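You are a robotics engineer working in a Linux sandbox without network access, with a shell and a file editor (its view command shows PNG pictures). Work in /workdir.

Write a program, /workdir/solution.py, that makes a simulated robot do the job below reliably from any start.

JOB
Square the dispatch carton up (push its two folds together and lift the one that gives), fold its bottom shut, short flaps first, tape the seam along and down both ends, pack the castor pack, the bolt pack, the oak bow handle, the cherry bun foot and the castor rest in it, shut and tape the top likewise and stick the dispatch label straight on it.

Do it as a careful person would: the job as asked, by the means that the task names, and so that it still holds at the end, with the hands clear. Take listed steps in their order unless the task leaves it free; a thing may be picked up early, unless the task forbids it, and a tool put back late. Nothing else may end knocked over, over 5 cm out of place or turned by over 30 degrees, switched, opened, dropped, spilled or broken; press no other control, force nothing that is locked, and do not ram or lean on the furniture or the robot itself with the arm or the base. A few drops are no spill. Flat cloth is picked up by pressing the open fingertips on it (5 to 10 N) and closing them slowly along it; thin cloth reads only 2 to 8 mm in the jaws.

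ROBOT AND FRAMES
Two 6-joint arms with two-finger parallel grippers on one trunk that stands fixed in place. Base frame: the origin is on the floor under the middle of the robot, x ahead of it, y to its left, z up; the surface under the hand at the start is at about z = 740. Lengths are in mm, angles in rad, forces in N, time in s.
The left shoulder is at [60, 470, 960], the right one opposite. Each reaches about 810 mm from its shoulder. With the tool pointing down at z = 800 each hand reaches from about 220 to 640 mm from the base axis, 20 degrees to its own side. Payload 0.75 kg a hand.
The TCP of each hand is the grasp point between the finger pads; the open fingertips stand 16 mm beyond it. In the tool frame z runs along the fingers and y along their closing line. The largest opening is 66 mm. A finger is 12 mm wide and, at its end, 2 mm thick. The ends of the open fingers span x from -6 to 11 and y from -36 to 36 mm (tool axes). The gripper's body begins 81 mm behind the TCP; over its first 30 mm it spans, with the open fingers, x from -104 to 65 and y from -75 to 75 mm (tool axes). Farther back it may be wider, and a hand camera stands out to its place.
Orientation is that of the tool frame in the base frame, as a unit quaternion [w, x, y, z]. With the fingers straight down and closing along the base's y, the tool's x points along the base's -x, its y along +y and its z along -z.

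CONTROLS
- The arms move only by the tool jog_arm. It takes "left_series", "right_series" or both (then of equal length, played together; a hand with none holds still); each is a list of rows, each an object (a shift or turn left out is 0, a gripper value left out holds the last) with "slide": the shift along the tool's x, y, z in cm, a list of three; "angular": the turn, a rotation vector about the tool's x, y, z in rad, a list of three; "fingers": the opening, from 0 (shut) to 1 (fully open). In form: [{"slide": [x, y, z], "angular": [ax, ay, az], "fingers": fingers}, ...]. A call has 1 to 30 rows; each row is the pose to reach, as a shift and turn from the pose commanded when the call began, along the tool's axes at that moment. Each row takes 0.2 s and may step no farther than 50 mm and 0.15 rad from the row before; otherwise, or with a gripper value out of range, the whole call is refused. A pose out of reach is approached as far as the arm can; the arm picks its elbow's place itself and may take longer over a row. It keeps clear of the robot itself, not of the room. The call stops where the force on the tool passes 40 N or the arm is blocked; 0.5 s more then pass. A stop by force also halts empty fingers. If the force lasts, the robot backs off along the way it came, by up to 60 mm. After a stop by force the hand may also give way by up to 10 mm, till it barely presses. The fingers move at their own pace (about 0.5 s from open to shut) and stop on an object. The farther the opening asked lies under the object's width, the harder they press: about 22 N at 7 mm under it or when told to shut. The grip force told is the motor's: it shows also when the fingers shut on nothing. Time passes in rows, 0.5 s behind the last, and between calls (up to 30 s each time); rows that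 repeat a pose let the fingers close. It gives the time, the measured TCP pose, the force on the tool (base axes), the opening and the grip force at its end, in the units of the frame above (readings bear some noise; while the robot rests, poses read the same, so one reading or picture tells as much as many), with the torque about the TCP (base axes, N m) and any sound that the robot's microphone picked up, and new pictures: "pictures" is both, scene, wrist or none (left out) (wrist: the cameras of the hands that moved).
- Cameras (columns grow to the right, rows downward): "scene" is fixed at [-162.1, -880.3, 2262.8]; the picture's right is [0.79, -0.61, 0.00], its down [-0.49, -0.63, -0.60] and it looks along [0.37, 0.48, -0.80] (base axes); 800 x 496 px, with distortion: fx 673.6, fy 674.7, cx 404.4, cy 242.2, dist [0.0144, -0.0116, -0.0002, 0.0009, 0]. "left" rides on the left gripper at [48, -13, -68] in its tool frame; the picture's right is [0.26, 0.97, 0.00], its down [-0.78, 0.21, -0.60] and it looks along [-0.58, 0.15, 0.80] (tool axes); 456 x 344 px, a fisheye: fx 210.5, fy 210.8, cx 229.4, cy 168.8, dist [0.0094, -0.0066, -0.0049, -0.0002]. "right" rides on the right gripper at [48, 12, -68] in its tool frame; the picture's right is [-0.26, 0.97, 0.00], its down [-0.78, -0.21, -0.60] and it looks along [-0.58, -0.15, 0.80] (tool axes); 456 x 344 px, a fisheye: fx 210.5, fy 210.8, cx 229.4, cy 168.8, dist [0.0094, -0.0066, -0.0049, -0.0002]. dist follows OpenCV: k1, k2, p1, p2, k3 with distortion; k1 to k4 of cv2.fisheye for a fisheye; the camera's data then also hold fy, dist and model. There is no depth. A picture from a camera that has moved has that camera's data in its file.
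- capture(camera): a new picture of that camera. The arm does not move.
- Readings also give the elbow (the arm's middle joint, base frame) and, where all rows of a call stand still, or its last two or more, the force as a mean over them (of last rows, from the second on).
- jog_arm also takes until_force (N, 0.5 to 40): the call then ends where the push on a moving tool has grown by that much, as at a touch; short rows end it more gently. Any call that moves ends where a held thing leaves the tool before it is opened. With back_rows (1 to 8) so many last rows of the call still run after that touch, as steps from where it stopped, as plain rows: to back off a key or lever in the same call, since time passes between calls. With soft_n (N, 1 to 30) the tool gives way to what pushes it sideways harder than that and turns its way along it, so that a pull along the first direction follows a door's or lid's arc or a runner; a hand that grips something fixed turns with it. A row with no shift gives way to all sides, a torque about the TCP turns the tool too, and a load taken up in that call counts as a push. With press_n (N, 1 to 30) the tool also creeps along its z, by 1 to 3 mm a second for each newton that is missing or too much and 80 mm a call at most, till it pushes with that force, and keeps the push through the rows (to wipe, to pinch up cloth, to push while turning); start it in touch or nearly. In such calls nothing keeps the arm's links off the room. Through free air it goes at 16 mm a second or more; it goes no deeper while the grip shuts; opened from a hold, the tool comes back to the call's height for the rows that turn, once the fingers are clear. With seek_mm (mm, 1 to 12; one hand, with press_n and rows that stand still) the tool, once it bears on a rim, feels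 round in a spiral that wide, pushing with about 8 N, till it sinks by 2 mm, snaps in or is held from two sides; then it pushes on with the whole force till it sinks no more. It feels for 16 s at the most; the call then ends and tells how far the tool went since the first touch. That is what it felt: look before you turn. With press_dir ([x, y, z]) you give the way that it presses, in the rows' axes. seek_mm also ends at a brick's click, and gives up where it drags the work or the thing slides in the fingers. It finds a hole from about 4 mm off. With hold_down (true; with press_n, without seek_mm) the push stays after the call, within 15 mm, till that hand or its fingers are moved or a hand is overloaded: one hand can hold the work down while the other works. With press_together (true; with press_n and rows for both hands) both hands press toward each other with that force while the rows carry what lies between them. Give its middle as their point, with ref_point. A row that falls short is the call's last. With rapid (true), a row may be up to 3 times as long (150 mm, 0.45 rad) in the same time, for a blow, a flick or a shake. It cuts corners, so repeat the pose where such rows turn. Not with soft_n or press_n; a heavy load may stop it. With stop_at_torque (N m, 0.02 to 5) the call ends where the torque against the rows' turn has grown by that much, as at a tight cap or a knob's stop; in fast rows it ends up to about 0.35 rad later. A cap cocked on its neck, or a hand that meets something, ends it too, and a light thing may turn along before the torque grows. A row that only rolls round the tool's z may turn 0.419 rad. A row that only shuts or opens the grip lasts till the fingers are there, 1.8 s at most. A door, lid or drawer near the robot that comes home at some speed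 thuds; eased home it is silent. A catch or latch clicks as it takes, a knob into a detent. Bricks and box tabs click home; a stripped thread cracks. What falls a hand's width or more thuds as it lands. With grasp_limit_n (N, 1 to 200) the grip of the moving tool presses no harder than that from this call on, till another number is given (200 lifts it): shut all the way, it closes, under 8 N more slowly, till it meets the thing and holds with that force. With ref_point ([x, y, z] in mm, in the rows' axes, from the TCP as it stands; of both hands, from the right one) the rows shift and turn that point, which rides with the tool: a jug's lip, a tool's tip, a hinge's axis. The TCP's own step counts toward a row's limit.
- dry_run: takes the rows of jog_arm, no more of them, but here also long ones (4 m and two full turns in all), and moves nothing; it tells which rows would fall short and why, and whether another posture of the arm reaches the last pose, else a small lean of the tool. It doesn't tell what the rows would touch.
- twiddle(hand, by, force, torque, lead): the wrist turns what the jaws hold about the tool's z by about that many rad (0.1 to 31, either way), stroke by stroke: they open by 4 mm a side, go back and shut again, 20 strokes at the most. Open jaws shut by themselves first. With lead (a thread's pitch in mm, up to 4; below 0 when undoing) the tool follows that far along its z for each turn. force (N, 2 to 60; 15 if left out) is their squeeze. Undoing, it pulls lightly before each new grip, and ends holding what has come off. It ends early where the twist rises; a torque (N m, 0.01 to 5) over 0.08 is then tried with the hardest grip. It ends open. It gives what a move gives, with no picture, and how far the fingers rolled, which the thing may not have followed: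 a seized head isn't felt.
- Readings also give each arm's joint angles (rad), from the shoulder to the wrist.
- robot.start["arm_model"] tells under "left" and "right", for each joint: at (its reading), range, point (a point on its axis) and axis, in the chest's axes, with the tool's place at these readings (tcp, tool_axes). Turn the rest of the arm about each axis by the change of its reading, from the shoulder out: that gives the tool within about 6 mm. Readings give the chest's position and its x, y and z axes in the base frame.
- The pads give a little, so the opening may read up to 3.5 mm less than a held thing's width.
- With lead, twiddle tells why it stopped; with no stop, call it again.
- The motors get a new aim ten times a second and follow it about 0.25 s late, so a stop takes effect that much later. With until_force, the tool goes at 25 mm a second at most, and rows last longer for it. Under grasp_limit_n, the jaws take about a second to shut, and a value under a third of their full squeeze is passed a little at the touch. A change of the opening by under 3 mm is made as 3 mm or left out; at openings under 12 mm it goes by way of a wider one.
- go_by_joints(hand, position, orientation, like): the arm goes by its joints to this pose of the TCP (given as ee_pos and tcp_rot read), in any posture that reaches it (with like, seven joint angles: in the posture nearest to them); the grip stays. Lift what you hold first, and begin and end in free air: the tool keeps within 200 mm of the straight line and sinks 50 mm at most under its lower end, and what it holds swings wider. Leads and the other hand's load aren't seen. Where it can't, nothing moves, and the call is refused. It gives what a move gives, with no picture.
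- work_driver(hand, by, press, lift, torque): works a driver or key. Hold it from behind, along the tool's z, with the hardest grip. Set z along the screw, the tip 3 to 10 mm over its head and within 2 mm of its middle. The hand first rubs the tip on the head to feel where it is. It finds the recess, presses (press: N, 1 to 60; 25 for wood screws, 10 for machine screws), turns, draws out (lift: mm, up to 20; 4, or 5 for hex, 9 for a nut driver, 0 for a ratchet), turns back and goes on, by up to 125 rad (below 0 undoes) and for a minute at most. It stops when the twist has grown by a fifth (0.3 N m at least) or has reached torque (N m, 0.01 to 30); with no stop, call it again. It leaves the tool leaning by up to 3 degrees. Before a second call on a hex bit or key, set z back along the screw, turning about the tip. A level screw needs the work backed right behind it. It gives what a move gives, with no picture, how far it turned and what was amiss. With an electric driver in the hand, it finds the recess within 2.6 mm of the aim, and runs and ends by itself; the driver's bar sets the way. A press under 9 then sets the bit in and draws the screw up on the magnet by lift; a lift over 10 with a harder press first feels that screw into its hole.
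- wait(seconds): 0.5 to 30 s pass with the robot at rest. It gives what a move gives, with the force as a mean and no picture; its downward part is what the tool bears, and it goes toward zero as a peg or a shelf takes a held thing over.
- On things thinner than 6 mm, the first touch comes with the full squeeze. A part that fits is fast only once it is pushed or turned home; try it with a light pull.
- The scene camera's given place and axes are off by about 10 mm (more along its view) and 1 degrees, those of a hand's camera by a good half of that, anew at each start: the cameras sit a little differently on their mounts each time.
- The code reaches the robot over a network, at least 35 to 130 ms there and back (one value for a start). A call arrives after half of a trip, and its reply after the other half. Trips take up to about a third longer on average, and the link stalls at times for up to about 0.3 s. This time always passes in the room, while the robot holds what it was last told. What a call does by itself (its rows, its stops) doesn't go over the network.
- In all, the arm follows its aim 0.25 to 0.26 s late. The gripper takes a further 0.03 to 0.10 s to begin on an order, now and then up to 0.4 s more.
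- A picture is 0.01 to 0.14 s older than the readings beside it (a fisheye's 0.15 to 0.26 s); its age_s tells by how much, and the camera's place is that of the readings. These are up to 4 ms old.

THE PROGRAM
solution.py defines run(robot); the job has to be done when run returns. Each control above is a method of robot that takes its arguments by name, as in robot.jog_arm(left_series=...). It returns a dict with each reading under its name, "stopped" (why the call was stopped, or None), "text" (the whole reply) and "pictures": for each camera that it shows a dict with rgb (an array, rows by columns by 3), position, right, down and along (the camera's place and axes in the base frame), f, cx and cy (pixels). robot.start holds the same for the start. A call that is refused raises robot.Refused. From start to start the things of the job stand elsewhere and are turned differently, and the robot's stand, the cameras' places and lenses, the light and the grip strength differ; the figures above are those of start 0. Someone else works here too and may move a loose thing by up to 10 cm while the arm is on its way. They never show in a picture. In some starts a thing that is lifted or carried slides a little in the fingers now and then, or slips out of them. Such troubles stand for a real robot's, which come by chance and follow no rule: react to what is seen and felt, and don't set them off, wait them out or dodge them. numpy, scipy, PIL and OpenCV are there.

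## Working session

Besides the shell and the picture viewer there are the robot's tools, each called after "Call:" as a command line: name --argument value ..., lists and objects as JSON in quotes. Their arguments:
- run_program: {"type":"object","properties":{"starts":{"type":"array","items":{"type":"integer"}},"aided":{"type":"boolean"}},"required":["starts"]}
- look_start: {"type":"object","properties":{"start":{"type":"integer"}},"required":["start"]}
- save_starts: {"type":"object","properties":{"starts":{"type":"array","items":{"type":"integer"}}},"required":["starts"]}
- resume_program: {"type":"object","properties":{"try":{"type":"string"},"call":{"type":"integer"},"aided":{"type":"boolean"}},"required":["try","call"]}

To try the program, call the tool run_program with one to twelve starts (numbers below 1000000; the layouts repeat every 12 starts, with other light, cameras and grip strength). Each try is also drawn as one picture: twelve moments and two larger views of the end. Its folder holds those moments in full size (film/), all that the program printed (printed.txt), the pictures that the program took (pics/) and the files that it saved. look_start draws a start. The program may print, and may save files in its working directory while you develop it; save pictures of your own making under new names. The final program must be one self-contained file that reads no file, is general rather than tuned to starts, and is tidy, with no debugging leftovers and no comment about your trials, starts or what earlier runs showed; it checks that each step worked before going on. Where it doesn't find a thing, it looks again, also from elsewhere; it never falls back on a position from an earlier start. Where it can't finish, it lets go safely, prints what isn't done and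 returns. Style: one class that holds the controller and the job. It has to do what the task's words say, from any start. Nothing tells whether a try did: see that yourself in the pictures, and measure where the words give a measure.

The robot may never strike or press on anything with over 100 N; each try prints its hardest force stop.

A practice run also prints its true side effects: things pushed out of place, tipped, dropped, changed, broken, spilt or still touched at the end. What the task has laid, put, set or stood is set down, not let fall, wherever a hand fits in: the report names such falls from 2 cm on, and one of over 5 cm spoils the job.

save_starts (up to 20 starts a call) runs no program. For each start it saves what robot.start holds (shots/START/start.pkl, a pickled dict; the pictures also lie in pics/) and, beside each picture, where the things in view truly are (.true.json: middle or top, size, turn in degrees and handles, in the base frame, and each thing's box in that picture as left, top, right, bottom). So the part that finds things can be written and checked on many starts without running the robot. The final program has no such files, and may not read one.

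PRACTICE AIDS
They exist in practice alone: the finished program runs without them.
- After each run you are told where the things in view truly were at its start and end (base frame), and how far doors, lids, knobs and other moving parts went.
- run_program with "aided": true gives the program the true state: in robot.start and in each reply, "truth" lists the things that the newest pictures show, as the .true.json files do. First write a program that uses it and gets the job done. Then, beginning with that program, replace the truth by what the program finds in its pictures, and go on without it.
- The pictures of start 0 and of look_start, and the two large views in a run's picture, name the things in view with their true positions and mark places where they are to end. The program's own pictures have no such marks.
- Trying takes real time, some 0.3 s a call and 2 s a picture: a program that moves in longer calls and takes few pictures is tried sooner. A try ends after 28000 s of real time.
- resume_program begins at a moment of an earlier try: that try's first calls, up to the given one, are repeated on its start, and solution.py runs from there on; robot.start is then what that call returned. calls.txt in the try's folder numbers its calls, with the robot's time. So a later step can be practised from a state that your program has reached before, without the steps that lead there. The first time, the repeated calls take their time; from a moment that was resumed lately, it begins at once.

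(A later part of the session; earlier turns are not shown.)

```bash
cd /workdir && cat dev/p1.py
```

```text
class CartonJob:
    """The controller of both arms and the job that they do."""

    def __init__(self, robot):
        self.robot = robot
        self.now = dict(robot.start)
        self.offset = {h: np.zeros(6) for h in HANDS}     # joint zeros, rad
        self.mount = {h: np.zeros(6) for h in HANDS}      # camera mount errors, mm and mrad
        self.lead = {h: np.zeros(6) for h in HANDS}       # friction that is being made up for
        self.trim = {h: np.zeros(6) for h in HANDS}
        self.load = {h: None for h in HANDS}              # weight in N and its place in the tool
        self.carried = {h: [] for h in HANDS}             # outline of the load, in the tool
        self.contact = {h: np.zeros(3) for h in HANDS}    # where in the tool a push acts
        self.box = vec(440, -40, 90)                      # x, y and heading of the carton's seam
        self.rack = 0.0                                   # by how much it is out of square
        self.roll = None                                  # about the seam; 0 is upright, None flat
        self.bends = np.zeros((2, 2))                     # bottom and top: short and long flaps
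        self.former = None                                # roll and bends before an unchecked step
        self.flat = None                                  # the carton's pose while it is flat
        self.gun = self.gun_grip = None                   # the gun's roller in the tool, and its seat
        self.gun_rest = self.gun_park = None              # poses: where it belongs, where it waits
        self.label_roll = 0                               # of the hand that holds the label
        self.label_laid = False
        self.spots = {}                                   # where the items were last seen
        self.packed = {}                                  # those in the carton, with their heights
        self.heard = []                                   # the tape's sounds so far
        self.flaws = []                                   # what has not been done properly
        self.lens, self.sent, self.plan, self.goal = {}, {}, {}, {}
        for h in HANDS:
            (p, R), picture = self.read_pose(h), robot.start["pictures"][h]
            u, _, w = np.linalg.svd(R.T @ vec(picture["right"], picture["down"], picture["along"]).T)
            self.lens[h] = R.T @ (vec(*picture["position"]) - p), u @ w
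            self.take_as_is(h)
        self.init_job()

    # ------------------------------------------------------------ readings

    def read_pose(self, h):
        w, x, y, z = self.now[h + "_tcp_rot"]
        return vec(*self.now[h + "_ee_pos"]), Rotation.from_quat([x, y, z, w]).as_matrix()

    def read_joints(self, h):
        told = np.delete(vec(*self.now[h + "_joint angles"]), 2)
        return self.nearest(h, *self.read_pose(h), told, strict=False)

    def joints(self, h):
        q = self.read_joints(h)
        return q + self.offset[h] + FLEX * forward(h, q)[3]

    def pose(self, h):
        """Where the TCP truly is."""
        return forward(h, self.joints(h))[:2]

    def tip(self, h):
        p, R = self.pose(h)
        return p + TIP * R[:, 2]

    def width(self, h):
        return float(self.now[h + "_grip_width"])

    def force(self, h):
        return vec(*self.now[h + "_force"])

    def holds(self, h):
        return len(self.carried[h]) > 0

    def forget_load(self, h):
        self.load[h], self.carried[h], self.contact[h] = None, [], np.zeros(3)

    def on_box(self, point):
        """A point in the standing carton's frame: along the seam, across it and over the rim."""
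        return Rz(-self.box[2]) @ (point - vec(*self.box[:2], TABLE + self.rim))

    @property
    def rim(self):
        """Height of the standing carton's upper flaps when they are shut."""
        return CENTRE_HEIGHT[self.roll] + 51

    @property
    def upper(self):
        """Which end of the standing carton is up: 0 the bottom, 1 the top."""
        return int(self.roll == 0)

    @property
    def solids(self):
        return carton(np.r_[self.box, self.rack], self.roll, self.bends)

    @property
    def bulk(self):
        """Half length, half width and height of the room that the carton takes."""
        if self.roll is None:
            return np.zeros(3)
        return np.abs((np.vstack(self.solids) - vec(*self.box[:2], TABLE)) @ Rz(self.box[2])).max(0)

    # ------------------------------------------------------------ motion

    @staticmethod
    def nearest(h, p, R, q, strict=True):
        found = [q + wrap(k - q, 2 * np.pi) for k in inverse(h, p, R)]
        if found:
            return min(found, key=lambda k: np.abs(k - q).sum())
        if strict:
            raise Trouble(f"the {h} hand cannot reach {np.round(p)}")
        return q

    def take_as_is(self, h):
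        """After a stop the robot holds the measured pose: plan on from there."""
        q = self.read_joints(h)
        self.sent[h] = forward(h, q - SAG * forward(h, q)[3])[:2]
        self.plan[h] = self.joints(h)
        opening = self.goal[h][2] if h in self.goal else FULL_OPEN
        self.goal[h] = (*self.pose(h), opening, np.zeros(3))
        self.lead[h] = np.zeros(6)

    def command(self, h, q, push):
        """The pose to ask for so that the soft joints come to q and the tool pushes so."""
        _, R, J, weight = forward(h, q)
        self.lead[h] = np.clip(self.lead[h] + 3 * (q - self.plan[h]), -FRICTION, FRICTION)
        self.plan[h] = q
        wrench = np.r_[push, np.cross(R @ self.contact[h], push) / 1000]
        if self.load[h]:
            newton, place = self.load[h]
            wrench = wrench + newton * np.r_[Z, np.cross(R @ place, Z) / 1000]
        q = q - self.offset[h] - (FLEX + SAG) * weight + J.T @ wrench / STIFFNESS
        q = np.clip(q + self.lead[h] + self.trim[h], JOINT_LOW + 0.02, JOINT_HIGH - 0.02)
        return forward(h, q)[:2]

    def call(self, name, **args):
        try:
            reply = getattr(self.robot, name)(**args)
        except self.robot.Refused as refusal:
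            raise Trouble(f"a move was refused: {refusal}") from refusal
        self.now.update(reply)
        self.heard += [sound for sound in (reply.get("heard") or "").split(", ") if sound in ("rip", "snap")]
        return reply

    def play(self, paths, hold=0, **options):
        """Run rows (p, R, opening, push) of true poses."""
        count = max(len(path) for path in paths.values()) + hold
        solved = {}
        for h, path in paths.items():
            q, solved[h] = self.plan[h], []
            for way in path + path[-1:] * (count - len(path)):
                q = self.nearest(h, way[0], way[1], q)
                if joint_margin(q - self.offset[h]) < -0.03:
                    raise Trouble(f"the {h} arm cannot turn far enough at {np.round(way[0])}")
                solved[h].append((q, way))
        rows = {h: [] for h in paths}
        last = {h: self.sent[h] for h in paths}
        for k in range(count):
            spin = max(np.abs(solved[h][k][0] - self.plan[h]).max() for h in paths)
            poses = {h: self.command(h, solved[h][k][0], solved[h][k][1][3]) for h in paths}
            n = max(int(spin / 0.22) + 1, *(self.steps(last[h], poses[h], 49, 0.148) for h in paths))
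            for h in paths:
                self.goal[h] = solved[h][k][1]
                rows[h] += [(*self.between(last[h], poses[h], (i + 1) / n), self.goal[h][2])
                            for i in range(n)]
            last = poses
        for k in range(0, len(next(iter(rows.values()))), 30):
            series = {}
            for h in paths:
                p0, R0 = self.sent[h]
                series[h + "_series"] = [
                    {"slide": (R0.T @ (p - p0) / 10).tolist(), "angular": rotvec(R0.T @ R).tolist(),
                     "fingers": float(np.clip(g / FULL_OPEN, 0, 1))} for p, R, g in rows[h][k:k + 30]]
            reply = self.call("jog_arm", **series, **options)
            for h in paths:
                self.sent[h] = rows[h][k:k + 30][-1][:2]
            if reply["stopped"] or "out of reach" in reply["text"]:
                for h in paths:
                    self.take_as_is(h)
                    gripping = self.width(h) > 5 and self.now[h + "_finger_force"] > 3
                    if f"({h} hand): the held thing left" in reply["text"] and not gripping:
                        self.forget_load(h)
                raise Trouble(f"a move ended early: {reply['stopped'] or 'the arm fell short'}")
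        for h in paths:
            self.plan[h] = self.nearest(h, *self.goal[h][:2], self.joints(h))

    @staticmethod
    def steps(a, b, shift, turn):
        return max(1, int(np.ceil(max(norm(b[0] - a[0]) / shift, norm(rotvec(b[1] @ a[1].T)) / turn))))

    @staticmethod
    def between(a, b, k):
        return a[0] + k * (b[0] - a[0]), rot(k * rotvec(b[1] @ a[1].T)) @ a[1]

    def move(self, ways, step=36, **options):
        """Straight lines through waypoints (p, R, opening, push); the hands keep in step.
        An opening that is left out stays as it is, a push that is left out is none."""
        paths, last = {h: [] for h in ways}, {h: self.goal[h] for h in ways}
        for k in range(max(len(w) for w in ways.values())):
            ahead = {}
            for h, w in ways.items():
                p, R, g, push = (*w[min(k, len(w) - 1)], None, None)[:4]
                ahead[h] = (vec(*p), R, last[h][2] if g is None else g,
                            np.zeros(3) if push is None else vec(*push))
            n = max(max(self.steps(last[h], ahead[h], step, min(0.12, step / 150)),
                        int(norm(ahead[h][3] - last[h][3]) * 2 / step)) for h in ways)
            for h, (_, _, g, push) in ahead.items():
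                paths[h] += [(*self.between(last[h], ahead[h], i / n), g,
                              last[h][3] + (push - last[h][3]) * i / n) for i in range(1, n + 1)]
            last = ahead
        return self.play(paths, **options)

    def give(self, h, way, direction):
        """By how many mm a newton along a direction pushes the hand from a pose."""
        J = forward(h, self.nearest(h, *way[:2], self.plan[h], strict=False))[2][:3]
        return 1000 * norm(J / STIFFNESS @ J.T @ direction)

    def make_up(self, h, along=(1, 1, 0)):
        """Add what the hand has fallen short of its goal to all further commands."""
        miss = (self.goal[h][0] - self.pose(h)[0]) * along / 1000
        self.trim[h] += np.linalg.lstsq(forward(h, self.plan[h])[2], np.r_[miss, 0, 0, 0], rcond=0.02)[0]

    def posture(self, h, ways):
        """How well the arm can run through poses, the joint angles to begin with, and how far
        the joints then stay from their limits."""
        best, route = (-10.0, None, -9.0), ways[:1]
        for a, b in zip(ways, ways[1:]):
            n = self.steps(a, b, 60, 0.2)
            route += [self.between(a, b, k / n) for k in range(1, n + 1)]
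        for first in inverse(h, *ways[0][:2]):
            q, margin = first, 0.25
            for way in route:
                reached = self.nearest(h, way[0], way[1], q, strict=False)
                margin, q = min(margin, joint_margin(reached - self.offset[h]) - 9 * (reached is q)), reached
            merit = margin - 0.3 * (margin < 0) - 0.03 * np.abs(first - self.plan[h]).max() - 0.02 * abs(first[3])
            best = max(best, (merit, first, margin), key=lambda b: b[0])
        return best

    def clearance(self, h, postures):
        """How far a hand and what it carries stay from the carton and the things on the table."""
        shape = np.vstack([HAND_OUTLINE, *self.carried[h]])
        points = np.vstack([p + shape @ R.T for p, R, _, _ in (forward(h, q) for q in postures)])
        return min(gap(points, self.box, self.bulk), points[:, 2].min() - TABLE - 65)

    def swing(self, ways, hold=0, tries=3):
        """Go through free air, along lines of the joints that arch over what is in the way,
        to each hand's first waypoint, in the posture that suits the further ones."""
        arcs, n = {}, 1
        for h, way in ways.items():
            start, end = self.plan[h], self.posture(h, way)[1]
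            if end is None or joint_margin(end - self.offset[h]) < -0.03:
                raise Trouble(f"the {h} hand cannot reach {np.round(way[0][0])}")
            wanted = min(25, self.clearance(h, (start, end)) - 3)
            for arch in np.arange(0, 0.61, 0.1):
                def arc(k, start=start, end=end, arch=arch):
                    return start + (end - start) * k - vec(0, arch, 0, 0, 0, 0) * np.sin(np.pi * k)
                if self.clearance(h, map(arc, np.linspace(0, 1, 16))) > wanted:
                    break
            probe = [forward(h, arc(k / 8)) for k in range(9)]
            n = max(n, int(np.abs(end - start).max() / 0.2) + 1,
                    *(-(-self.steps(a, b, 44 / 20, 0.135 / 20) * 8 // 20) for a, b in zip(probe, probe[1:])))
            arcs[h] = arc, (*way[0], self.goal[h][2])[2]
        try:
            self.play({h: [(*forward(h, arc(k / n))[:2], opening, np.zeros(3)) for k in range(1, n + 1)]
                       for h, (arc, opening) in arcs.items()}, hold)
        except Trouble:
            # Rows can stall where a wrist is straight; a joint move gets through there.
            if not tries or self.now["stopped"] or min(abs(self.plan[h][4]) for h in ways) > 0.25:
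                raise
            for h, (arc, _) in arcs.items():
                self.jump(h, self.plan[h], arc(1)[4])
            self.swing(ways, hold, tries - 1)

    def jump(self, h, q, side=0):
        """The robot's own joint move, which also makes the commanded pose known. A wrist that is
        nearly straight is bent, to the given side."""
        if abs(q[4]) < 0.25:
            q = np.r_[q[:4], np.copysign(0.3, side or q[4]), q[5]]
        p, R = self.command(h, q, np.zeros(3))
        x, y, z, w = Rotation.from_matrix(R).as_quat().tolist()
        reply = self.call("go_by_joints", hand=h, position=p.tolist(), orientation=[w, x, y, z],
                          like=np.insert(q, 2, 0).tolist())
        self.sent[h], self.goal[h] = (p, R), (*forward(h, q)[:2], self.goal[h][2], np.zeros(3))
        if reply["stopped"]:
            self.take_as_is(h)

    def draw_back(self):
        """Raise both hands out of whatever they are at."""
        for _ in range(3):
            paths = {}
            for h in HANDS:
                self.trim[h] = np.zeros(6)
                self.plan[h] = q = self.joints(h)
                paths[h] = [(*forward(h, q)[:2], self.goal[h][2], np.zeros(3))] * 2
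                while paths[h][-1][0][2] < 1090 and len(paths[h]) < 30:
                    p, R, *rest = paths[h][-1]
                    up = self.nearest(h, p + 20 * Z, R, q, strict=False)
                    straight = joint_margin(up) > 0.05 and 0 < np.abs(up - q).max() < 0.2
                    q = up if straight else q - vec(0, 0.05, 0, 0, 0, 0)
                    paths[h].append((*forward(h, q)[:2], *rest))
            with suppress(Trouble):
                self.play(paths)
                break
        for h in HANDS:
            with suppress(Trouble):
                self.jump(h, self.joints(h))

    def stand_aside(self, h):
        """Turn a raised arm outward, out of the other's way."""
        p, R = self.goal[h][:2]
        turn = Rz(SIDE[h] * max(0, -20 - SIDE[h] * heading(p - shoulder(h))))
        self.swing({h: [(shoulder(h) + turn @ (p - shoulder(h)), turn @ R)]})

    def break_off(self, trouble):
        self.P('  !!', trouble)
        print(f"Setback at {self.now['t']:.0f} s: {trouble}.")
        self.draw_back()

    def attempt(self, step, *args):
        """Do a step; where it goes wrong, draw back and look at the carton."""
        try:
            step(*args)
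        except Trouble as trouble:
            self.break_off(trouble)
            self.find_box()

    def insist(self, step, *args, tries=3):
        """Do a step; where it goes wrong, draw back and begin it anew."""
        for left in reversed(range(tries)):
            try:
                return step(*args)
            except Trouble as trouble:
                self.break_off(trouble)
                if not left:
                    raise
                self.find_box()

    def grip(self, openings, rows=3, **options):
        return self.play({h: [(*self.goal[h][:2], g, self.goal[h][3])] * rows
                          for h, g in openings.items()}, **options)

    # ------------------------------------------------------------ cameras

    def as_view(self, h, picture):
        q = self.read_joints(h)
        return dict({k: picture[k] for k in ("rgb", "f", "fy", "cx", "cy", "dist")},
                    hand=h, q=q + FLEX * forward(h, q)[3], opening=self.width(h), seat=self.lens[h])

    def look(self, h):
        return self.as_view(h, self.call("capture", camera=h)["pictures"][h])

    def view_pose(self, h, target, eye, head, up=10):
        """Tool pose that has the camera at eye, with target a little over the picture's middle
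        and the picture's lower edge toward the heading."""
        place, looks = self.lens[h]
        R = axes(target - eye, Rz(head) @ X) @ Rx(-up) @ looks.T
        return eye - R @ place, R
```

```bash
cd /workdir && cat dev/p2.py dev/p5.py
```

```text
    def seat(self, view, mount=None):
        """The camera in its tool's frame."""
        cam = dict(view, p=view["seat"][0], R=view["seat"][1])
        return nudged(cam, self.mount[view["hand"]] if mount is None else mount)

    def camera(self, view, offset=None, mount=None):
        """The camera in the base frame."""
        h = view["hand"]
        p, R = forward(h, view["q"] + (self.offset[h] if offset is None else offset))[:2]
        cam = self.seat(view, mount)
        return dict(cam, p=p + R @ cam["p"], R=R @ cam["R"])

    def clear_part(self, view):
        """The part of a picture that is inside the lens circle and not behind the fingers."""
        return lens_circle(view) * ~fill(self.seat(view), finger_solids(view["opening"]), 3)

    # ------------------------------------------------------------ calibration

    def find_fingers(self, views):
        """Camera place in the tool, from the open fingers. In the mean of several pictures they are
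        dark and grey against the card, whatever glare a single one has."""
        image = -np.mean([tinted(v["rgb"], (1, 0, -0.6)) for v in views], 0)
        cam, (P, T, N), mask = self.seat(views[0], np.zeros(6)), finger_edges(), np.ones_like(image)
        shifts = grid(*[np.arange(-16, 16.1, 2)] * 3)
        best = shifts[contrast(cam, image, mask, P[::3] - shifts[:, None], T[::3], N[::3], 3).argmax()]
        return resect(nudged(cam, np.r_[best, 0, 0, 0]), image, mask, (P, T, N), (6, 4, 2),
                      vec(5, 5, 5, 10, 10, 10))

    def find_flat(self, view):
        """Rough x, y and turn of the flat carton anywhere on the table."""
        cam, image, mask = self.camera(view), tinted(view["rgb"], TAN), self.clear_part(view)
        image = gaussian_filter(np.clip(image, 0, 110), 3)
        spots = grid(np.arange(250, 650, 12), np.arange(-200, 280, 12), [TABLE])
        best = []
        for turn in range(-48, 49, 6):
            P, T, N = placed([a[::3] for a in flat_edges()], 0, Rz(turn))
            score = contrast(cam, image, mask, P + spots[:, None], T, N, 6)
            best.append((score.max(), *spots[score.argmax()][:2], turn))
        return vec(*max(best)[1:])

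    def sight_flat(self, view, flat):
        """The camera's pose as the flat carton shows it, in the carton's frame."""
        cam, image, mask = self.camera(view), tinted(view["rgb"], TAN), self.clear_part(view)
        C = Rz(flat[2])
        cam.update(p=C.T @ (cam["p"] - vec(*flat[:2], TABLE)), R=C.T @ cam["R"])
        P, T, N = (a[::2] for a in flat_edges())
        turns = grid(*[np.arange(-175, 176, 35)] * 3)
        turned = np.einsum("kji,nj->kni", Rotation.from_rotvec(turns / 1000).as_matrix(), P - cam["p"])
        score = contrast(cam, gaussian_filter(np.clip(image, 0, 110), 2), mask, turned + cam["p"], T, N, 5)
        return max((resect(nudged(cam, np.r_[0, 0, 0, turns[k]]), image, mask, flat_edges(),
                           (12, 8, 4, 3), vec(15, 15, 15, 50, 50, 50)) for k in np.argsort(-score)[:3]),
                   key=lambda sight: sight[2])

    def adjust(self, fingers, sights, flat):
        """Joint zeros, camera mounts and the carton's place that suit all sightings best."""
        def whiten(information, spread):
            covariance = np.linalg.inv(information + 1e-6 * np.eye(6)) + np.diag(spread ** 2)
            return np.linalg.inv(np.linalg.cholesky(covariance))

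        def miss(cam, seen, p=0, C=np.eye(3)):
            return np.r_[C.T @ (cam["p"] - p) - seen["p"], rotvec(C.T @ cam["R"] @ seen["R"].T) * 1000]

        tips = {h: whiten(fingers[h][1], vec(0.7, 0.7, 0.7, 4, 4, 4)) for h in HANDS}
        weights = [whiten(sight[1], vec(2, 2, 2, 5, 5, 5)) for sight in sights]
        spread = np.tile(np.r_[np.radians([1.5, 1.2, 1.2, 3, 3, 3]) * 1000, 5, 5, 5, 10, 10, 10], 2)

        def errors(x):
            own = dict(zip(HANDS, x[:24].reshape(2, 2, 6)))
            out = [x[:24] / spread, (x[24:] - flat) / 500]
            out += [tips[h] @ miss(self.seat(fingers[h][0], own[h][1]), fingers[h][0]) for h in HANDS]
            for (seen, _, _), weight in zip(sights, weights):
                zeros, mount = own[seen["hand"]]
                out.append(weight @ miss(self.camera(seen, zeros / 1000, mount), seen,
                                        vec(*x[24:26], TABLE), Rz(x[26])))
            return np.concatenate(out)

        start = np.concatenate([np.r_[self.offset[h] * 1000, self.mount[h]] for h in HANDS] + [flat])
        fit = least_squares(errors, start, loss="soft_l1", f_scale=2, max_nfev=8, diff_step=None)
        for h, (zeros, mount) in zip(HANDS, fit.x[:24].reshape(2, 2, 6)):
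            self.offset[h], self.mount[h] = zeros / 1000, mount
        return fit.x[24:], np.abs(fit.fun[39:]).reshape(-1, 6).max(1)

    def calibrate_from(self, views):
        fingers = {h: self.find_fingers([v for v in views if v["hand"] == h]) for h in HANDS}
        flat, _ = self.adjust(fingers, [], np.zeros(3))
        flat, sights, misfit = self.find_flat(views[0]), [], [np.inf]
        for view in views:
            sight = self.sight_flat(view, flat)
            if sight[2] > 0.6:
                sights.append(sight)
                flat, misfit = self.adjust(fingers, sights, flat)
        if any(sum(s[0]["hand"] == h for s in sights) < 3 for h in HANDS) or np.median(misfit) > 3:
            return None
        return flat

    def calibrate(self):
        """Look at the flat carton from several sides: that gives its place and the arms' errors."""
        for h in HANDS:
            with suppress(Trouble):
                self.jump(h, self.posture(h, [(self.pose(h)[0] + 30 * Z, DOWN)])[1])
        target = vec(440, -40, TABLE)
        for higher in (0, 25, -20):
            views = []
            for pair in zip(VIEWS, VIEWS[::-1]):
                self.swing({h: [self.view_pose(h, target, vec(x, y * SIDE[h], z + higher), head * SIDE[h])]
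                            for h, (x, y, z, head) in zip(HANDS, pair)}, hold=1)
                views += [self.look(h) for h in HANDS]
                if len(views) == 2:
                    flat = self.find_flat(views[0])
                    target[:2] = np.clip(flat[:2] - 85 * Rz(flat[2])[:2, 1], (360, -100), (520, 10))
            flat = self.calibrate_from(views)
            if flat is not None:
                return flat
        raise Trouble("the flat carton was not found")


    # ------------------------------------------------------------ looking

    def sight(self, h):
        view = self.look(h)
        return dict(self.camera(view), mask=self.clear_part(view))

    def peek(self, target, eyes, up=15):
        """Pictures of a target from each hand's eye point, or from as near to it as the arm gets."""
        def merit(h, way):
            room = gap(way[0] + HAND_OUTLINE @ way[1].T, self.box, self.bulk)
            return self.posture(h, [way])[0] - 0.1 * way[1][2, 2] + min(0, room - 40) / 50

        def pose(h):
            for nearer in range(0, 121, 30):
                eye = eyes[h] + nearer * unit((shoulder(h) - eyes[h]) * (1, 1, 0))
                way = max((self.view_pose(h, target, eye, head, up) for head in range(-135, 136, 15)),
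                          key=lambda way: merit(h, way))
                if self.posture(h, [way])[2] > 0:
                    break
            return way

        self.swing({h: [(*pose(h), self.goal[h][2] if self.holds(h) else FULL_OPEN)] for h in eyes}, hold=1)
        return [self.sight(h) for h in eyes]

    def match_box(self, cams, roll, bends):
        """The pose at which the carton in a given state suits the pictures best, and how well."""
        def model(x):
            return carton(x, roll, bends)

        best = (np.r_[self.box, self.rack], 0)
        for span, turn in ((30, 8), (120, 32)):
            x = search(cams, model, np.r_[self.box, self.rack], TAN, span, np.linspace(-turn, turn, 9))
            x = search(cams, model, x, TAN, 18, (-4, -2, 0, 2, 4))
            loose = 0.1 if bends[0, 1] > 80 else 10
            best = max(best, fit(cams, model, x, TAN, vec(30, 30, 10, loose)), key=lambda b: b[1])
            if best[1] > 0.7:
                break
        self.showfit(cams, model, best)
        return best

    def expect(self, roll, end=0, bends=None):
        """Note the state that a step is about to give the carton; the next look has to confirm it."""
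        self.former = self.former or (self.roll, self.bends.copy())
        self.roll = roll
        if bends:
            self.bends[end] = bends

    def fit_box(self, cams):
        """Bring what is known of the carton into line with pictures; tells whether they show it."""
        state = self.roll, self.bends
        x, share = self.match_box(cams, *state)
        if self.former and share < 0.85:
            other, rival = self.match_box(cams, *self.former)
            if rival > share + 0.03:
                x, share, state = other, rival, self.former
        if share > 0.55:
            self.box, self.rack, (self.roll, self.bends), self.former = x[:3], x[3], state, None
        return share > 0.55

    def find_box(self):
        """Look at the carton with the empty hands; tells whether it is as and where it was expected."""
        box, roll, bends = self.box, self.roll, self.bends.copy()
        if self.gun_rest and self.holds("right") and norm(self.goal["right"][0] - self.gun_park[0]) > 5:
            self.stand_aside("left")
            self.swing({"right": [self.gun_park]})
        for back, side, high in ((70, 200, 170), (20, 260, 120), (120, 240, 200)):
            top = vec(*np.clip(self.box[:2], (350, -110), (480, 60)), TABLE + self.bulk[2])
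            eyes = {h: top + vec(-back, side * SIDE[h], high) for h in HANDS if not self.holds(h)}
            if self.fit_box(self.peek(top - self.bulk[2] / 2 * Z, eyes)):
                return self.roll == roll and (self.bends == bends).all() and norm(self.box[:2] - box[:2]) < 22
        raise Trouble("the carton is not where and how it should be")
    # ------------------------------------------------------------ taping

    def locate(self, cams, model, x, tint, span, turn):
        """Pose of a thing on the table within a span and a turn from x, and how well it fits."""
        if self.roll is not None:
            cams = [dict(cam, mask=cam["mask"] * ~fill(cam, self.solids, 5)) for cam in cams]
        if span > 40:
            x = search(cams, model, x, tint, span, np.arange(-turn, turn + 1, 8))
        x = search(cams, model, x, tint, 30, range(-8, 9, 4))
        return fit(cams, model, x, tint, vec(20, 20, 10, 10)[:len(x)], (8, 4, 3), 5)

    def find_thing(self, name, model, tint, places):
        """Look for a thing of the table's right part at one place after the other."""
        for x, y in places:
            eye = vec(np.clip(x - 40, 330, 500), y, 1090)
            cams = self.peek(vec(x, y, TABLE + 40), {"right": eye}, 18)
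            spot, share = max((self.locate(cams, model, vec(x + ahead, y, 0), tint, 120, 48)
                               for ahead in (-70, 70)), key=lambda found: found[1])
            self.P('   find', name, spot, share)
            if share > 0.65:
                return spot
        raise Trouble(f"the {name} was not found")

    def find_gun(self):
        return self.find_thing("tape gun", gun_solids, TAN, ((450, -350), (540, -330), (380, -400), (480, -480)))

    def gun_ways(self, gun):
        """The poses that grip the lying gun's handle and raise it. Held level it would droop in a
        weak grip, so its nose stays on the table till it points well down."""
        def ways(turn):
            C, back = Rz(gun[2] + turn), max(0, gun[0] - 450)
            return [(vec(*gun[:2], TABLE) + C @ vec(-back * pitch / 50, 0, 186 * sind(pitch) + 23 * cosd(pitch) + up),
                     C @ leaning(0, 33 - pitch, 180)) for pitch, up in [*((p, 0) for p in range(0, 51, 5)), (50, 100)]]

        def merit(turn):
            _, q, margin = self.posture("right", ways(turn)[::-1])
            return min(0.1, margin) - abs(turn) / 1000 - (q is None or q[4] < 0)

        return ways(max(range(-16, 9, 4), key=merit))

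    def take_gun(self):
        h, gun = "right", self.find_gun()
        ways = self.gun_ways(gun)
        self.swing({h: [(ways[0][0] + 130 * Z - 30 * X, ways[0][1], 48), *ways]}, hold=1)
        for up in (68, 0):
            seen, share = self.locate([self.sight(h)], gun_solids, gun, TAN, 30, 0)
            self.P('   near', seen - gun, share)
            if share < 0.45 or norm(seen[:2] - gun[:2]) > 15:
                raise Trouble("the tape gun is not where it was")
            if up:
                gun, ways = seen, self.gun_ways(seen)
            p, R = ways[0]
            self.move({h: [(p + up * (Z - X / 3), R)]}, step=20)
        self.grip({h: 0}, 4)
        if abs(self.width(h) - HANDLE) > 5:
            self.grip({h: 48})
            raise Trouble("the tape gun's handle was missed")
        self.gun_rest, self.gun_park = self.gun_rest or (p - 5 * X, R), ways[-1]
        self.load[h] = (5.5, R.T @ Rz(gun[2]) @ vec(55, 20, 0))
        self.hold_gun_at(GUN_GRIP)
        self.move({h: ways[1:]}, step=15)
        self.measure_gun()

    @staticmethod
    def gun_in_tool(x):
        """Place and axes of the gripped gun: x tells how far it has slid ahead and across, its
        angle to the fingers, and how far it has rocked and rolled between their pads."""
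        A = Ry(x[2]) @ np.column_stack([Z, -Y, X]) @ Rz(x[3]) @ Rx(x[4])
        return A @ vec(x[0], 0, x[1]), A

    def hold_gun_at(self, x):
        p, A = self.gun_in_tool(x)
        self.gun, self.gun_grip = (p + A @ ROLLER, A), x
        self.contact["right"], self.carried["right"] = self.gun[0], p + GUN_OUTLINE @ A.T

    def measure_gun(self, pressed=False):
        """See by its handle and the hub of its roll how the gun sits in the fingers, in which it slides
        and swivels; tells where on the carton the roller is. While pressed it also rocks in the pads."""
        def model(x):
            p, A = self.gun_in_tool(x)
            return [p + HUB @ A.T, p + STOCK @ A.T]

        if self.width("right") < HANDLE / 2:
            raise Trouble("the tape gun has slipped out")
        cam, x, best = self.seat(self.look("right")), self.gun_grip, 0.6
        cam["mask"] = lens_circle(cam) * (np.indices(cam["rgb"].shape[:2])[0] < cam["cy"] + 40)
        for ahead, swivel, rock in ((0, 0, 0), (0, 0, 7), (0, 0, -7), (0, 0, 12), (0, -10, 0), (0, 10, 0), (12, 0, 0),
                                    (0, -20, 0), (0, 20, 0)):
            seen, share = fit([cam], model, self.gun_grip + (ahead, 0, swivel, rock, 0), RED,
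                              vec(1, 0.5, 5, 2, 2 if abs(rock) > 5 else 0.1), (16, 8, 4), 3)
            if share > best:
                x, best = seen, share
            if best > 0.85:
                break
        if not pressed:
            self.hold_gun_at(np.r_[x[:4], 0])
        elif x is self.gun_grip:
            raise Trouble("the tape gun is wrenched in the hand")
        elif abs(x[3] - self.gun_grip[3]) < 6:
            self.hold_gun_at(np.r_[x[:3], self.gun_grip[3:]])
        (p, R), (place, A) = self.pose("right"), self.gun_in_tool(x)
        self.P('   in hand', x, '%.2f' % best, self.on_box(p + R @ (place + A @ ROLLER))); self.showgun('measured')
        return self.on_box(p + R @ (place + A @ ROLLER))

    def put_gun_back(self):
        h, (p, R) = "right", self.gun_rest
        self.stand_aside("left")
        self.swing({h: [(vec(p[0], min(p[1], -365), TABLE + 230), R), (p, R)]}, hold=1)
        self.measure_gun()
        self.move({h: [(p + 40 * Z, R)]}, step=20)
        self.move({h: [(p, R)]}, step=8)
        self.forget_load(h)
        self.grip({h: 0}, 2)
        self.grip({h: 50})
        self.gun_rest = None
        self.move({h: [(p + 40 * Z - 14 * X, R), (p + 150 * Z - 30 * X, R)]}, step=20)

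    def roller(self, along, up, lean, push=(0, 0), across=0):
        """The gun with its roller over the seam; it leans forward and pushes (along, up)."""
        roller, A = self.gun
        S = Rz(self.box[2])
        R = S @ Rz(180) @ Ry(-lean) @ np.column_stack([-Z, X, -Y]) @ A.T
        p = vec(*self.box[:2], TABLE) + S @ vec(along, across, self.rim + up)
        return p - R @ roller, R, 0, S @ vec(push[0], 0, push[1])

    def roll_gun(self, *ways, step=10, across=0):
        self.move({"right": [self.roller(*way, across=across) for way in ways]}, step=step)
        self.showgun(ways[-1][:3])

    def start_tape(self):
        """Roll up the first end, ever harder till the tape is heard to unwind. The gun points at
        the wall, so that the push does not rock it in the fingers."""
        for push, across in ((5, -2), (8, -6), (10, 4)):
            self.roll_gun((-153, -52, -53), step=20, across=across)
            self.roll_gun((-135, -51, -53), (-135, -50, -53, (push, 1)), across=across)
            before = len(self.heard)
            self.roll_gun((-135, -43, -53, (push, 3)), (-135, -2, -53, (push, 3)), across=across)
            if "rip" in self.heard[before:]:
                self.roll_gun((-135, 7, -40, (push - 2, 3)), (-134, 14, -20, (2, 3)))
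                return
            self.roll_gun((-155, -15, -45), across=across)
            self.measure_gun()
        raise Trouble("the tape did not take")

    def cut_tape(self):
        """Roll down the last end, where the push swivels the gun sideways, and lean it back onto
        its blade. The tape is cut when a snap is the last that is heard of it."""
        extra = np.clip(15 - 0.45 * self.now["right_finger_force"], 0, 6)   # a weak grip lets the gun give way
        low = 1.5 * extra - 50
        self.roll_gun((135, -12, 62, (-9 - extra, -2)), (135, low + 2, 62, (-9 - extra, -2)), across=-6 - extra)
        before = len(self.heard)
        for lean, push in ((52, 7), (48, 7), (44, 7), (40, 7), (36, 7), (44, 10), (50, 10), (40, 10), (34, 10),
                           (44, 13), (52, 13), (40, 13)):
            if self.heard[-1] != "snap" or (push == 7 and len(self.heard) == before):
                self.roll_gun((135, low, lean, (-push - extra, -1)), across=-6 - extra)
        self.roll_gun((165, low, 35), (170, 20, 30), step=20)
        return self.heard[-1] == "snap"

    def tape(self):
        """Up one end, along the seam and down the other end, while the left hand holds the flaps."""
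        def astride(up, push=0):
            return self.finger((45 + up / 5, 0, self.rim + 6 + up), leaning(180, 33), FULL_OPEN, (0, 0, -push))

        def aside(up, push=0):
            return self.finger((45, -62, self.rim + 4 + up), Rx(35) @ leaning(180, 25), 0, (0, 0, -push))

        def roll(*ways, step=10):
            self.roll_gun(*ways, step=step)
            return self.measure_gun(pressed=True)

        course = [self.roller(*way) for way in (
            (-185, -10, -40), (-135, -52, -53), (-120, 16, -5), (-60, 13, 20), (60, 13, 25), (140, -5, 62),
            (135, -48, 62), (170, 20, 30))]
        if abs(self.gun_grip[2] - 55) > 12 or self.posture("right", course)[2] < -0.03:
            raise Trouble("the tape gun sits badly in the hand")
        self.swing({"left": [astride(85), astride(0), aside(0)]})
        self.move({"left": [astride(50)]})
        self.make_up("left")
        self.move({"left": [astride(30, 2), astride(0, 9), astride(0, 14)]}, step=10)
        self.P('   astride %.0f' % self.on_box(self.tip("left"))[2])
        if not -10 < self.on_box(self.tip("left"))[2] < 20:
            raise Trouble("the flaps could not be held down")
        self.expect(self.roll, self.upper, (90, 90))
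        self.swing({"right": course})
        self.measure_gun()
        self.start_tape()
        for up in (17, 22, 27, 32):
            if roll((-124, up, -5, (2, 0)))[2] > 8:
                break
        if roll((-114, 13, 5, (2, -8)), (-95, 13, 15, (2, -14)), (-65, 13, 20, (2, -14)))[0] < -110:
            raise Trouble("the roller has caught on the carton's edge")
        self.move({"left": [astride(0), astride(20), aside(25), aside(5)]}, step=20)
        self.move({"left": [aside(0, 4), aside(0, 15)]}, step=10)
        roll((0, 13, 22, (2, -14)), (20, 13, 23, (2, -14)), step=15)
        roll((60, 13, 25, (2, -13)), (100, 13, 35, (2, -11)), step=15)
        self.roll_gun((114, 13, 48, (2, -7)), (126, 12, 56, (2, -5)), (135, 4, 62, (1, -4)))
        for lead in (0, 8, 16, 24, 32):
            if roll((136 + lead, -9, 62, (-1, -3)))[2] < -5:
                break
        cut = self.cut_tape()
        self.trim["left"] = np.zeros(6)
        self.move({"left": [aside(0), aside(30), aside(120)]}, step=25)
        if not cut:
            raise Trouble("the tape was not cut")

    def bare_spots(self):
        """How many spots along the seam and down both ends show in a picture, but not the tape's colour."""
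        def model(x):
            return carton(np.r_[x, 0], self.roll, self.bends)

        self.find_box()
        S, top = Rz(self.box[2]), vec(*self.box[:2], TABLE + self.rim)
        cams = self.peek(top - 60 * Z, {h: top + S @ vec(235 * SIDE[h], 40, 130) for h in HANDS}, 10)
        cams += self.peek(top, {"left": top + S @ vec(50, 40, 220)})
        spots = [(along, 0, BOARD) for along in range(-85, 86, 17)]
        spots = vec(*spots, *((side * (LENGTH / 2 + BOARD), 0, -down) for side in (-1, 1) for down in (14, 23, 32)))
        glow = np.full(len(spots), np.nan)
        for cam in cams:
            x, share = fit([cam], model, self.box, TAN, vec(8, 8, 3), (12, 6, 3))
            S, top = Rz(x[2]), vec(*x[:2], TABLE + self.rim)
            uv = project(cam, top + (spots[:, None] + np.outer((-45, -8, 8, 45), Y)) @ S.T)
            red, blue = (sample(tinted(cam["rgb"], tint), uv) for tint in (X, Z))
            colour = (red - blue) / (red + blue + 1)
            faces = (spots[:, 2] > 0) | (spots[:, 0] * ((cam["p"] - top) @ S[:, 0]) > LENGTH ** 2 / 3)
            seen = faces & (sample(cam["mask"], uv, 0) > 0).all(1)
            glow = np.fmax(glow, np.where(seen, colour[:, 1:3].min(1) - colour[:, ::3].mean(1), np.nan))
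            self.P('   view', x - self.box, '%.2f' % share)
        self.P('   glow', (glow * 100).round())
        return int(np.sum(glow < 0.08))
```

```bash
cd /workdir && ls runs/111_start112 | head; cat runs/111_start112/printed.txt; ls runs/111_start112/pics | tail -40; cat dev/proof.py | head -50; tail -45 runs/111_start112/calls.txt | cut -c1-200
```

```text
calls.txt
film
film.png
pics
printed.txt
solution.py
Setback at 766 s: the label is not in the fingers.
Setback at 807 s: the label is not in the fingers.
Setback at 845 s: the label is not in the fingers.
Not done: stopped because the label is not in the fingers; still to do: label it.
425_left.json
425_left.png
428_left.json
428_left.png
434_left.json
434_left.png
435_right.json
435_right.png
437_right.json
437_right.png
439_right.json
439_right.png
441_right.json
441_right.png
443_right.json
443_right.png
445_right.json
445_right.png
453_left.json
453_left.png
455_left.json
455_left.png
460_left.json
460_left.png
461_right.json
461_right.png
463_right.json
463_right.png
465_right.json
465_right.png
467_right.json
467_right.png
469_right.json
469_right.png
471_right.json
471_right.png
479_left.json
479_left.png
481_left.json
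481_left.png
import sys, glob, os, re
from PIL import Image, ImageDraw
def calls(d):
    return [l.split()[3] for l in open(d+'/calls.txt')]
def pic(d, n):
    f = [p for p in sorted(glob.glob(f'{d}/pics/*.png')) if not os.path.basename(p).startswith('000')]
    k = sum(c == 'capture' for c in calls(d)[:n])
    return Image.open(f[k - 1]).convert('RGB')
def frames(d):
    c = calls(d)
    s = ''.join({'capture': 'c', 'jog_arm': 'j', 'wait': 'w'}.get(k, 'o') for k in c)
    waits = [i for i, k in enumerate(s) if k == 'w']
    bare = [m for m in re.finditer(r'cc[jo]{1,3}cc[jo]{1,3}c[jo]', s) if m.start() > waits[2]]
    out = []
    first = [m for m in bare if m.start() < waits[-2]][0]
    last = [m for m in bare if m.start() > waits[-1]][0]
    caps = lambda m: [m.start() + i + 1 for i, k in enumerate(m.group()) if k == 'c']
    pre = [i + 1 for i, k in enumerate(s[:waits[-2]]) if k == 'c']
    end = [i + 1 for i, k in enumerate(s) if k == 'c']
    return caps(first)[2:4] + [pre[-1]] + caps(last)[2:4] + [end[-1]]
if __name__ == '__main__':
    ds = sys.argv[2:]
    W, H = 304, 229
    M = Image.new('RGB', (6 * W, len(ds) * H))
    for r, d in enumerate(ds):
        for k, n in enumerate(frames(d)):
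            im = pic(d, n).crop((38, 0, 418, 286)).resize((W, H), Image.LANCZOS)
            ImageDraw.Draw(im).text((3, 3), f'{d[-7:]} #{n}', fill=(255, 255, 0))
            M.paste(im, (k * W, r * H))
    M.save(sys.argv[1])
398 789.7 s capture
399 792.8 s jog_arm
400 794.2 s jog_arm
401 795.5 s jog_arm
402 797.1 s jog_arm
403 801.3 s jog_arm
404 802.4 s jog_arm
405 802.5 s capture
406 807.3 s jog_arm
407 807.4 s capture
408 809.9 s jog_arm
409 810.8 s go_by_joints
410 811.7 s go_by_joints
411 815.1 s jog_arm
412 815.3 s capture
413 815.4 s capture
414 818.3 s jog_arm
415 818.4 s capture
416 820.2 s jog_arm
417 820.3 s capture
418 822.5 s jog_arm
419 822.6 s capture
420 824.6 s jog_arm
421 824.7 s capture
422 827.0 s jog_arm
423 827.1 s capture
424 830.2 s jog_arm
425 831.7 s jog_arm
426 832.9 s jog_arm
427 834.5 s jog_arm
428 838.8 s jog_arm
429 839.9 s jog_arm
430 840.0 s capture
431 844.8 s jog_arm
432 844.9 s capture
433 847.5 s jog_arm
434 848.4 s go_by_joints
435 849.2 s go_by_joints
436 850.2 s jog_arm
437 851.1 s go_by_joints
438 851.9 s go_by_joints
439 853.6 s jog_arm
440 854.6 s jog_arm
441 855.5 s go_by_joints
442 856.3 s go_by_joints
```

```bash
cd /workdir && cat runs/111_start115/printed.txt
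```

```text
Setback at 314 s: a move ended early: stopped in row 2 (right hand): the force on the tool passed its limit at 40 N (the readings are from after the stop); the commanded pose is now the measured one.
Setback at 467 s: a move ended early: stopped in row 8 (left hand): the held thing left the tool; the commanded pose is now the measured one.
Setback at 485 s: the oak bow handle is not where it was.
Setback at 505 s: the oak bow handle is not where it was.
Setback at 533 s: the oak bow handle is not where it was.
Setback at 554 s: the oak bow handle is not where it was.
Setback at 574 s: the oak bow handle is not where it was.
Not done: stopped because the oak bow handle could not be packed; still to do: pack it, fold its top shut, tape the top, label it.
```

```bash
cd /workdir && cat dev/strip.py; cat dev/vlib.py | head -60; python3 dev/strip.py /tmp/s.png runs/111_start112 366 392
```

```text
"""strip.py OUT RUN from to : the program's pictures between two calls"""
import sys; sys.path.insert(0,'/workdir/dev')
from proof import *
d,a,b=sys.argv[2],int(sys.argv[3]),int(sys.argv[4])
ns=[i+1 for i,k in enumerate(calls(d)) if k=='capture' and a<=i+1<=b]
W,H,C=285,215,6
M=Image.new('RGB',(C*W,-(-len(ns)//C)*H))
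for k,n in enumerate(ns):
    im=pic(d,n).resize((W,H),Image.LANCZOS); ImageDraw.Draw(im).text((3,3),f'#{n}',fill=(255,255,0)); M.paste(im,(k%C*W,k//C*H))
M.save(sys.argv[1])
import sys,glob,pickle,time; sys.path.insert(0,'/workdir')
from solution import *
from PIL import Image
def load(f):
    v,off,mount=pickle.load(open(f,'rb')); s=Dev.__new__(Dev); s.offset,s.mount=off,mount
    cam=s.camera(v); cam['mask']=s.clear_part(v); return cam
def truebox(T,head=90):
    if 'carton' not in T: return None
    c=vec(*T['carton']['centre'][:2]); hd=head+wrap(T['carton']['yaw']-head,180); n=(Rz(hd)@Y)[:2]
    if T['carton']['tilt']<20 or T['carton']['tilt']>160: m=c
    elif 'back wall' in T: m=(c+T['back wall']['centre'][:2])/2
    else:
        w=[vec(*T[k]['centre'][:2]) for k in('left wall','right wall') if k in T]
        if not w: return None
        m=c+86.75*n*np.sign((w[0]-c)@n)
    return vec(*m,hd)
def draw(cam,solids,col=(0,255,255),im=None,k=1,spacing=5):
    im=cv2.resize(cam['rgb'],None,fx=k,fy=k,interpolation=cv2.INTER_CUBIC) if im is None else im
    W,T,N=outline(cam,solids,spacing)
    for u in project(cam,W@np.vstack(solids)): 
        a,b=np.round((u+.5)*k-.5).astype(int)
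        if 0<=b<im.shape[0] and 0<=a<im.shape[1]: im[b:b+k,a:a+k]=col
    return im
def sheet(ims,cols=3,out='/tmp/a.png'):
    ims=list(ims)+[ims[0]*0]*(-len(ims)%cols); Image.fromarray(np.vstack([np.hstack(ims[i:i+cols]) for i in range(0,len(ims),cols)])).save(out)
def locate_item(cams,item):
    spots=grid(np.arange(220,800,8),np.arange(40,560,8),[TABLE+item.size[2]])
    model=lambda x:lying(item.shape,x)
    score=np.max([sample(tinted(c['rgb'],item.tint,2)*c['mask'],project(c,spots)) for c in cams],0)
    found=[]
    for _ in range(8):
        k=score.argmax()
        if score[k]<40: break
        x=np.r_[spots[k,:2],0]; score[np.linalg.norm(spots-spots[k],axis=1)<45]=0
        x=search(cams,model,x,item.tint,item.size[0]/2,[0] if item.round else range(0,180,12))
        found.append(fit(cams,model,x,item.tint,vec(20,20,.1 if item.round else 20),(5,3),4)[::-1])
    return sorted(found,key=lambda f:-f[0])
```

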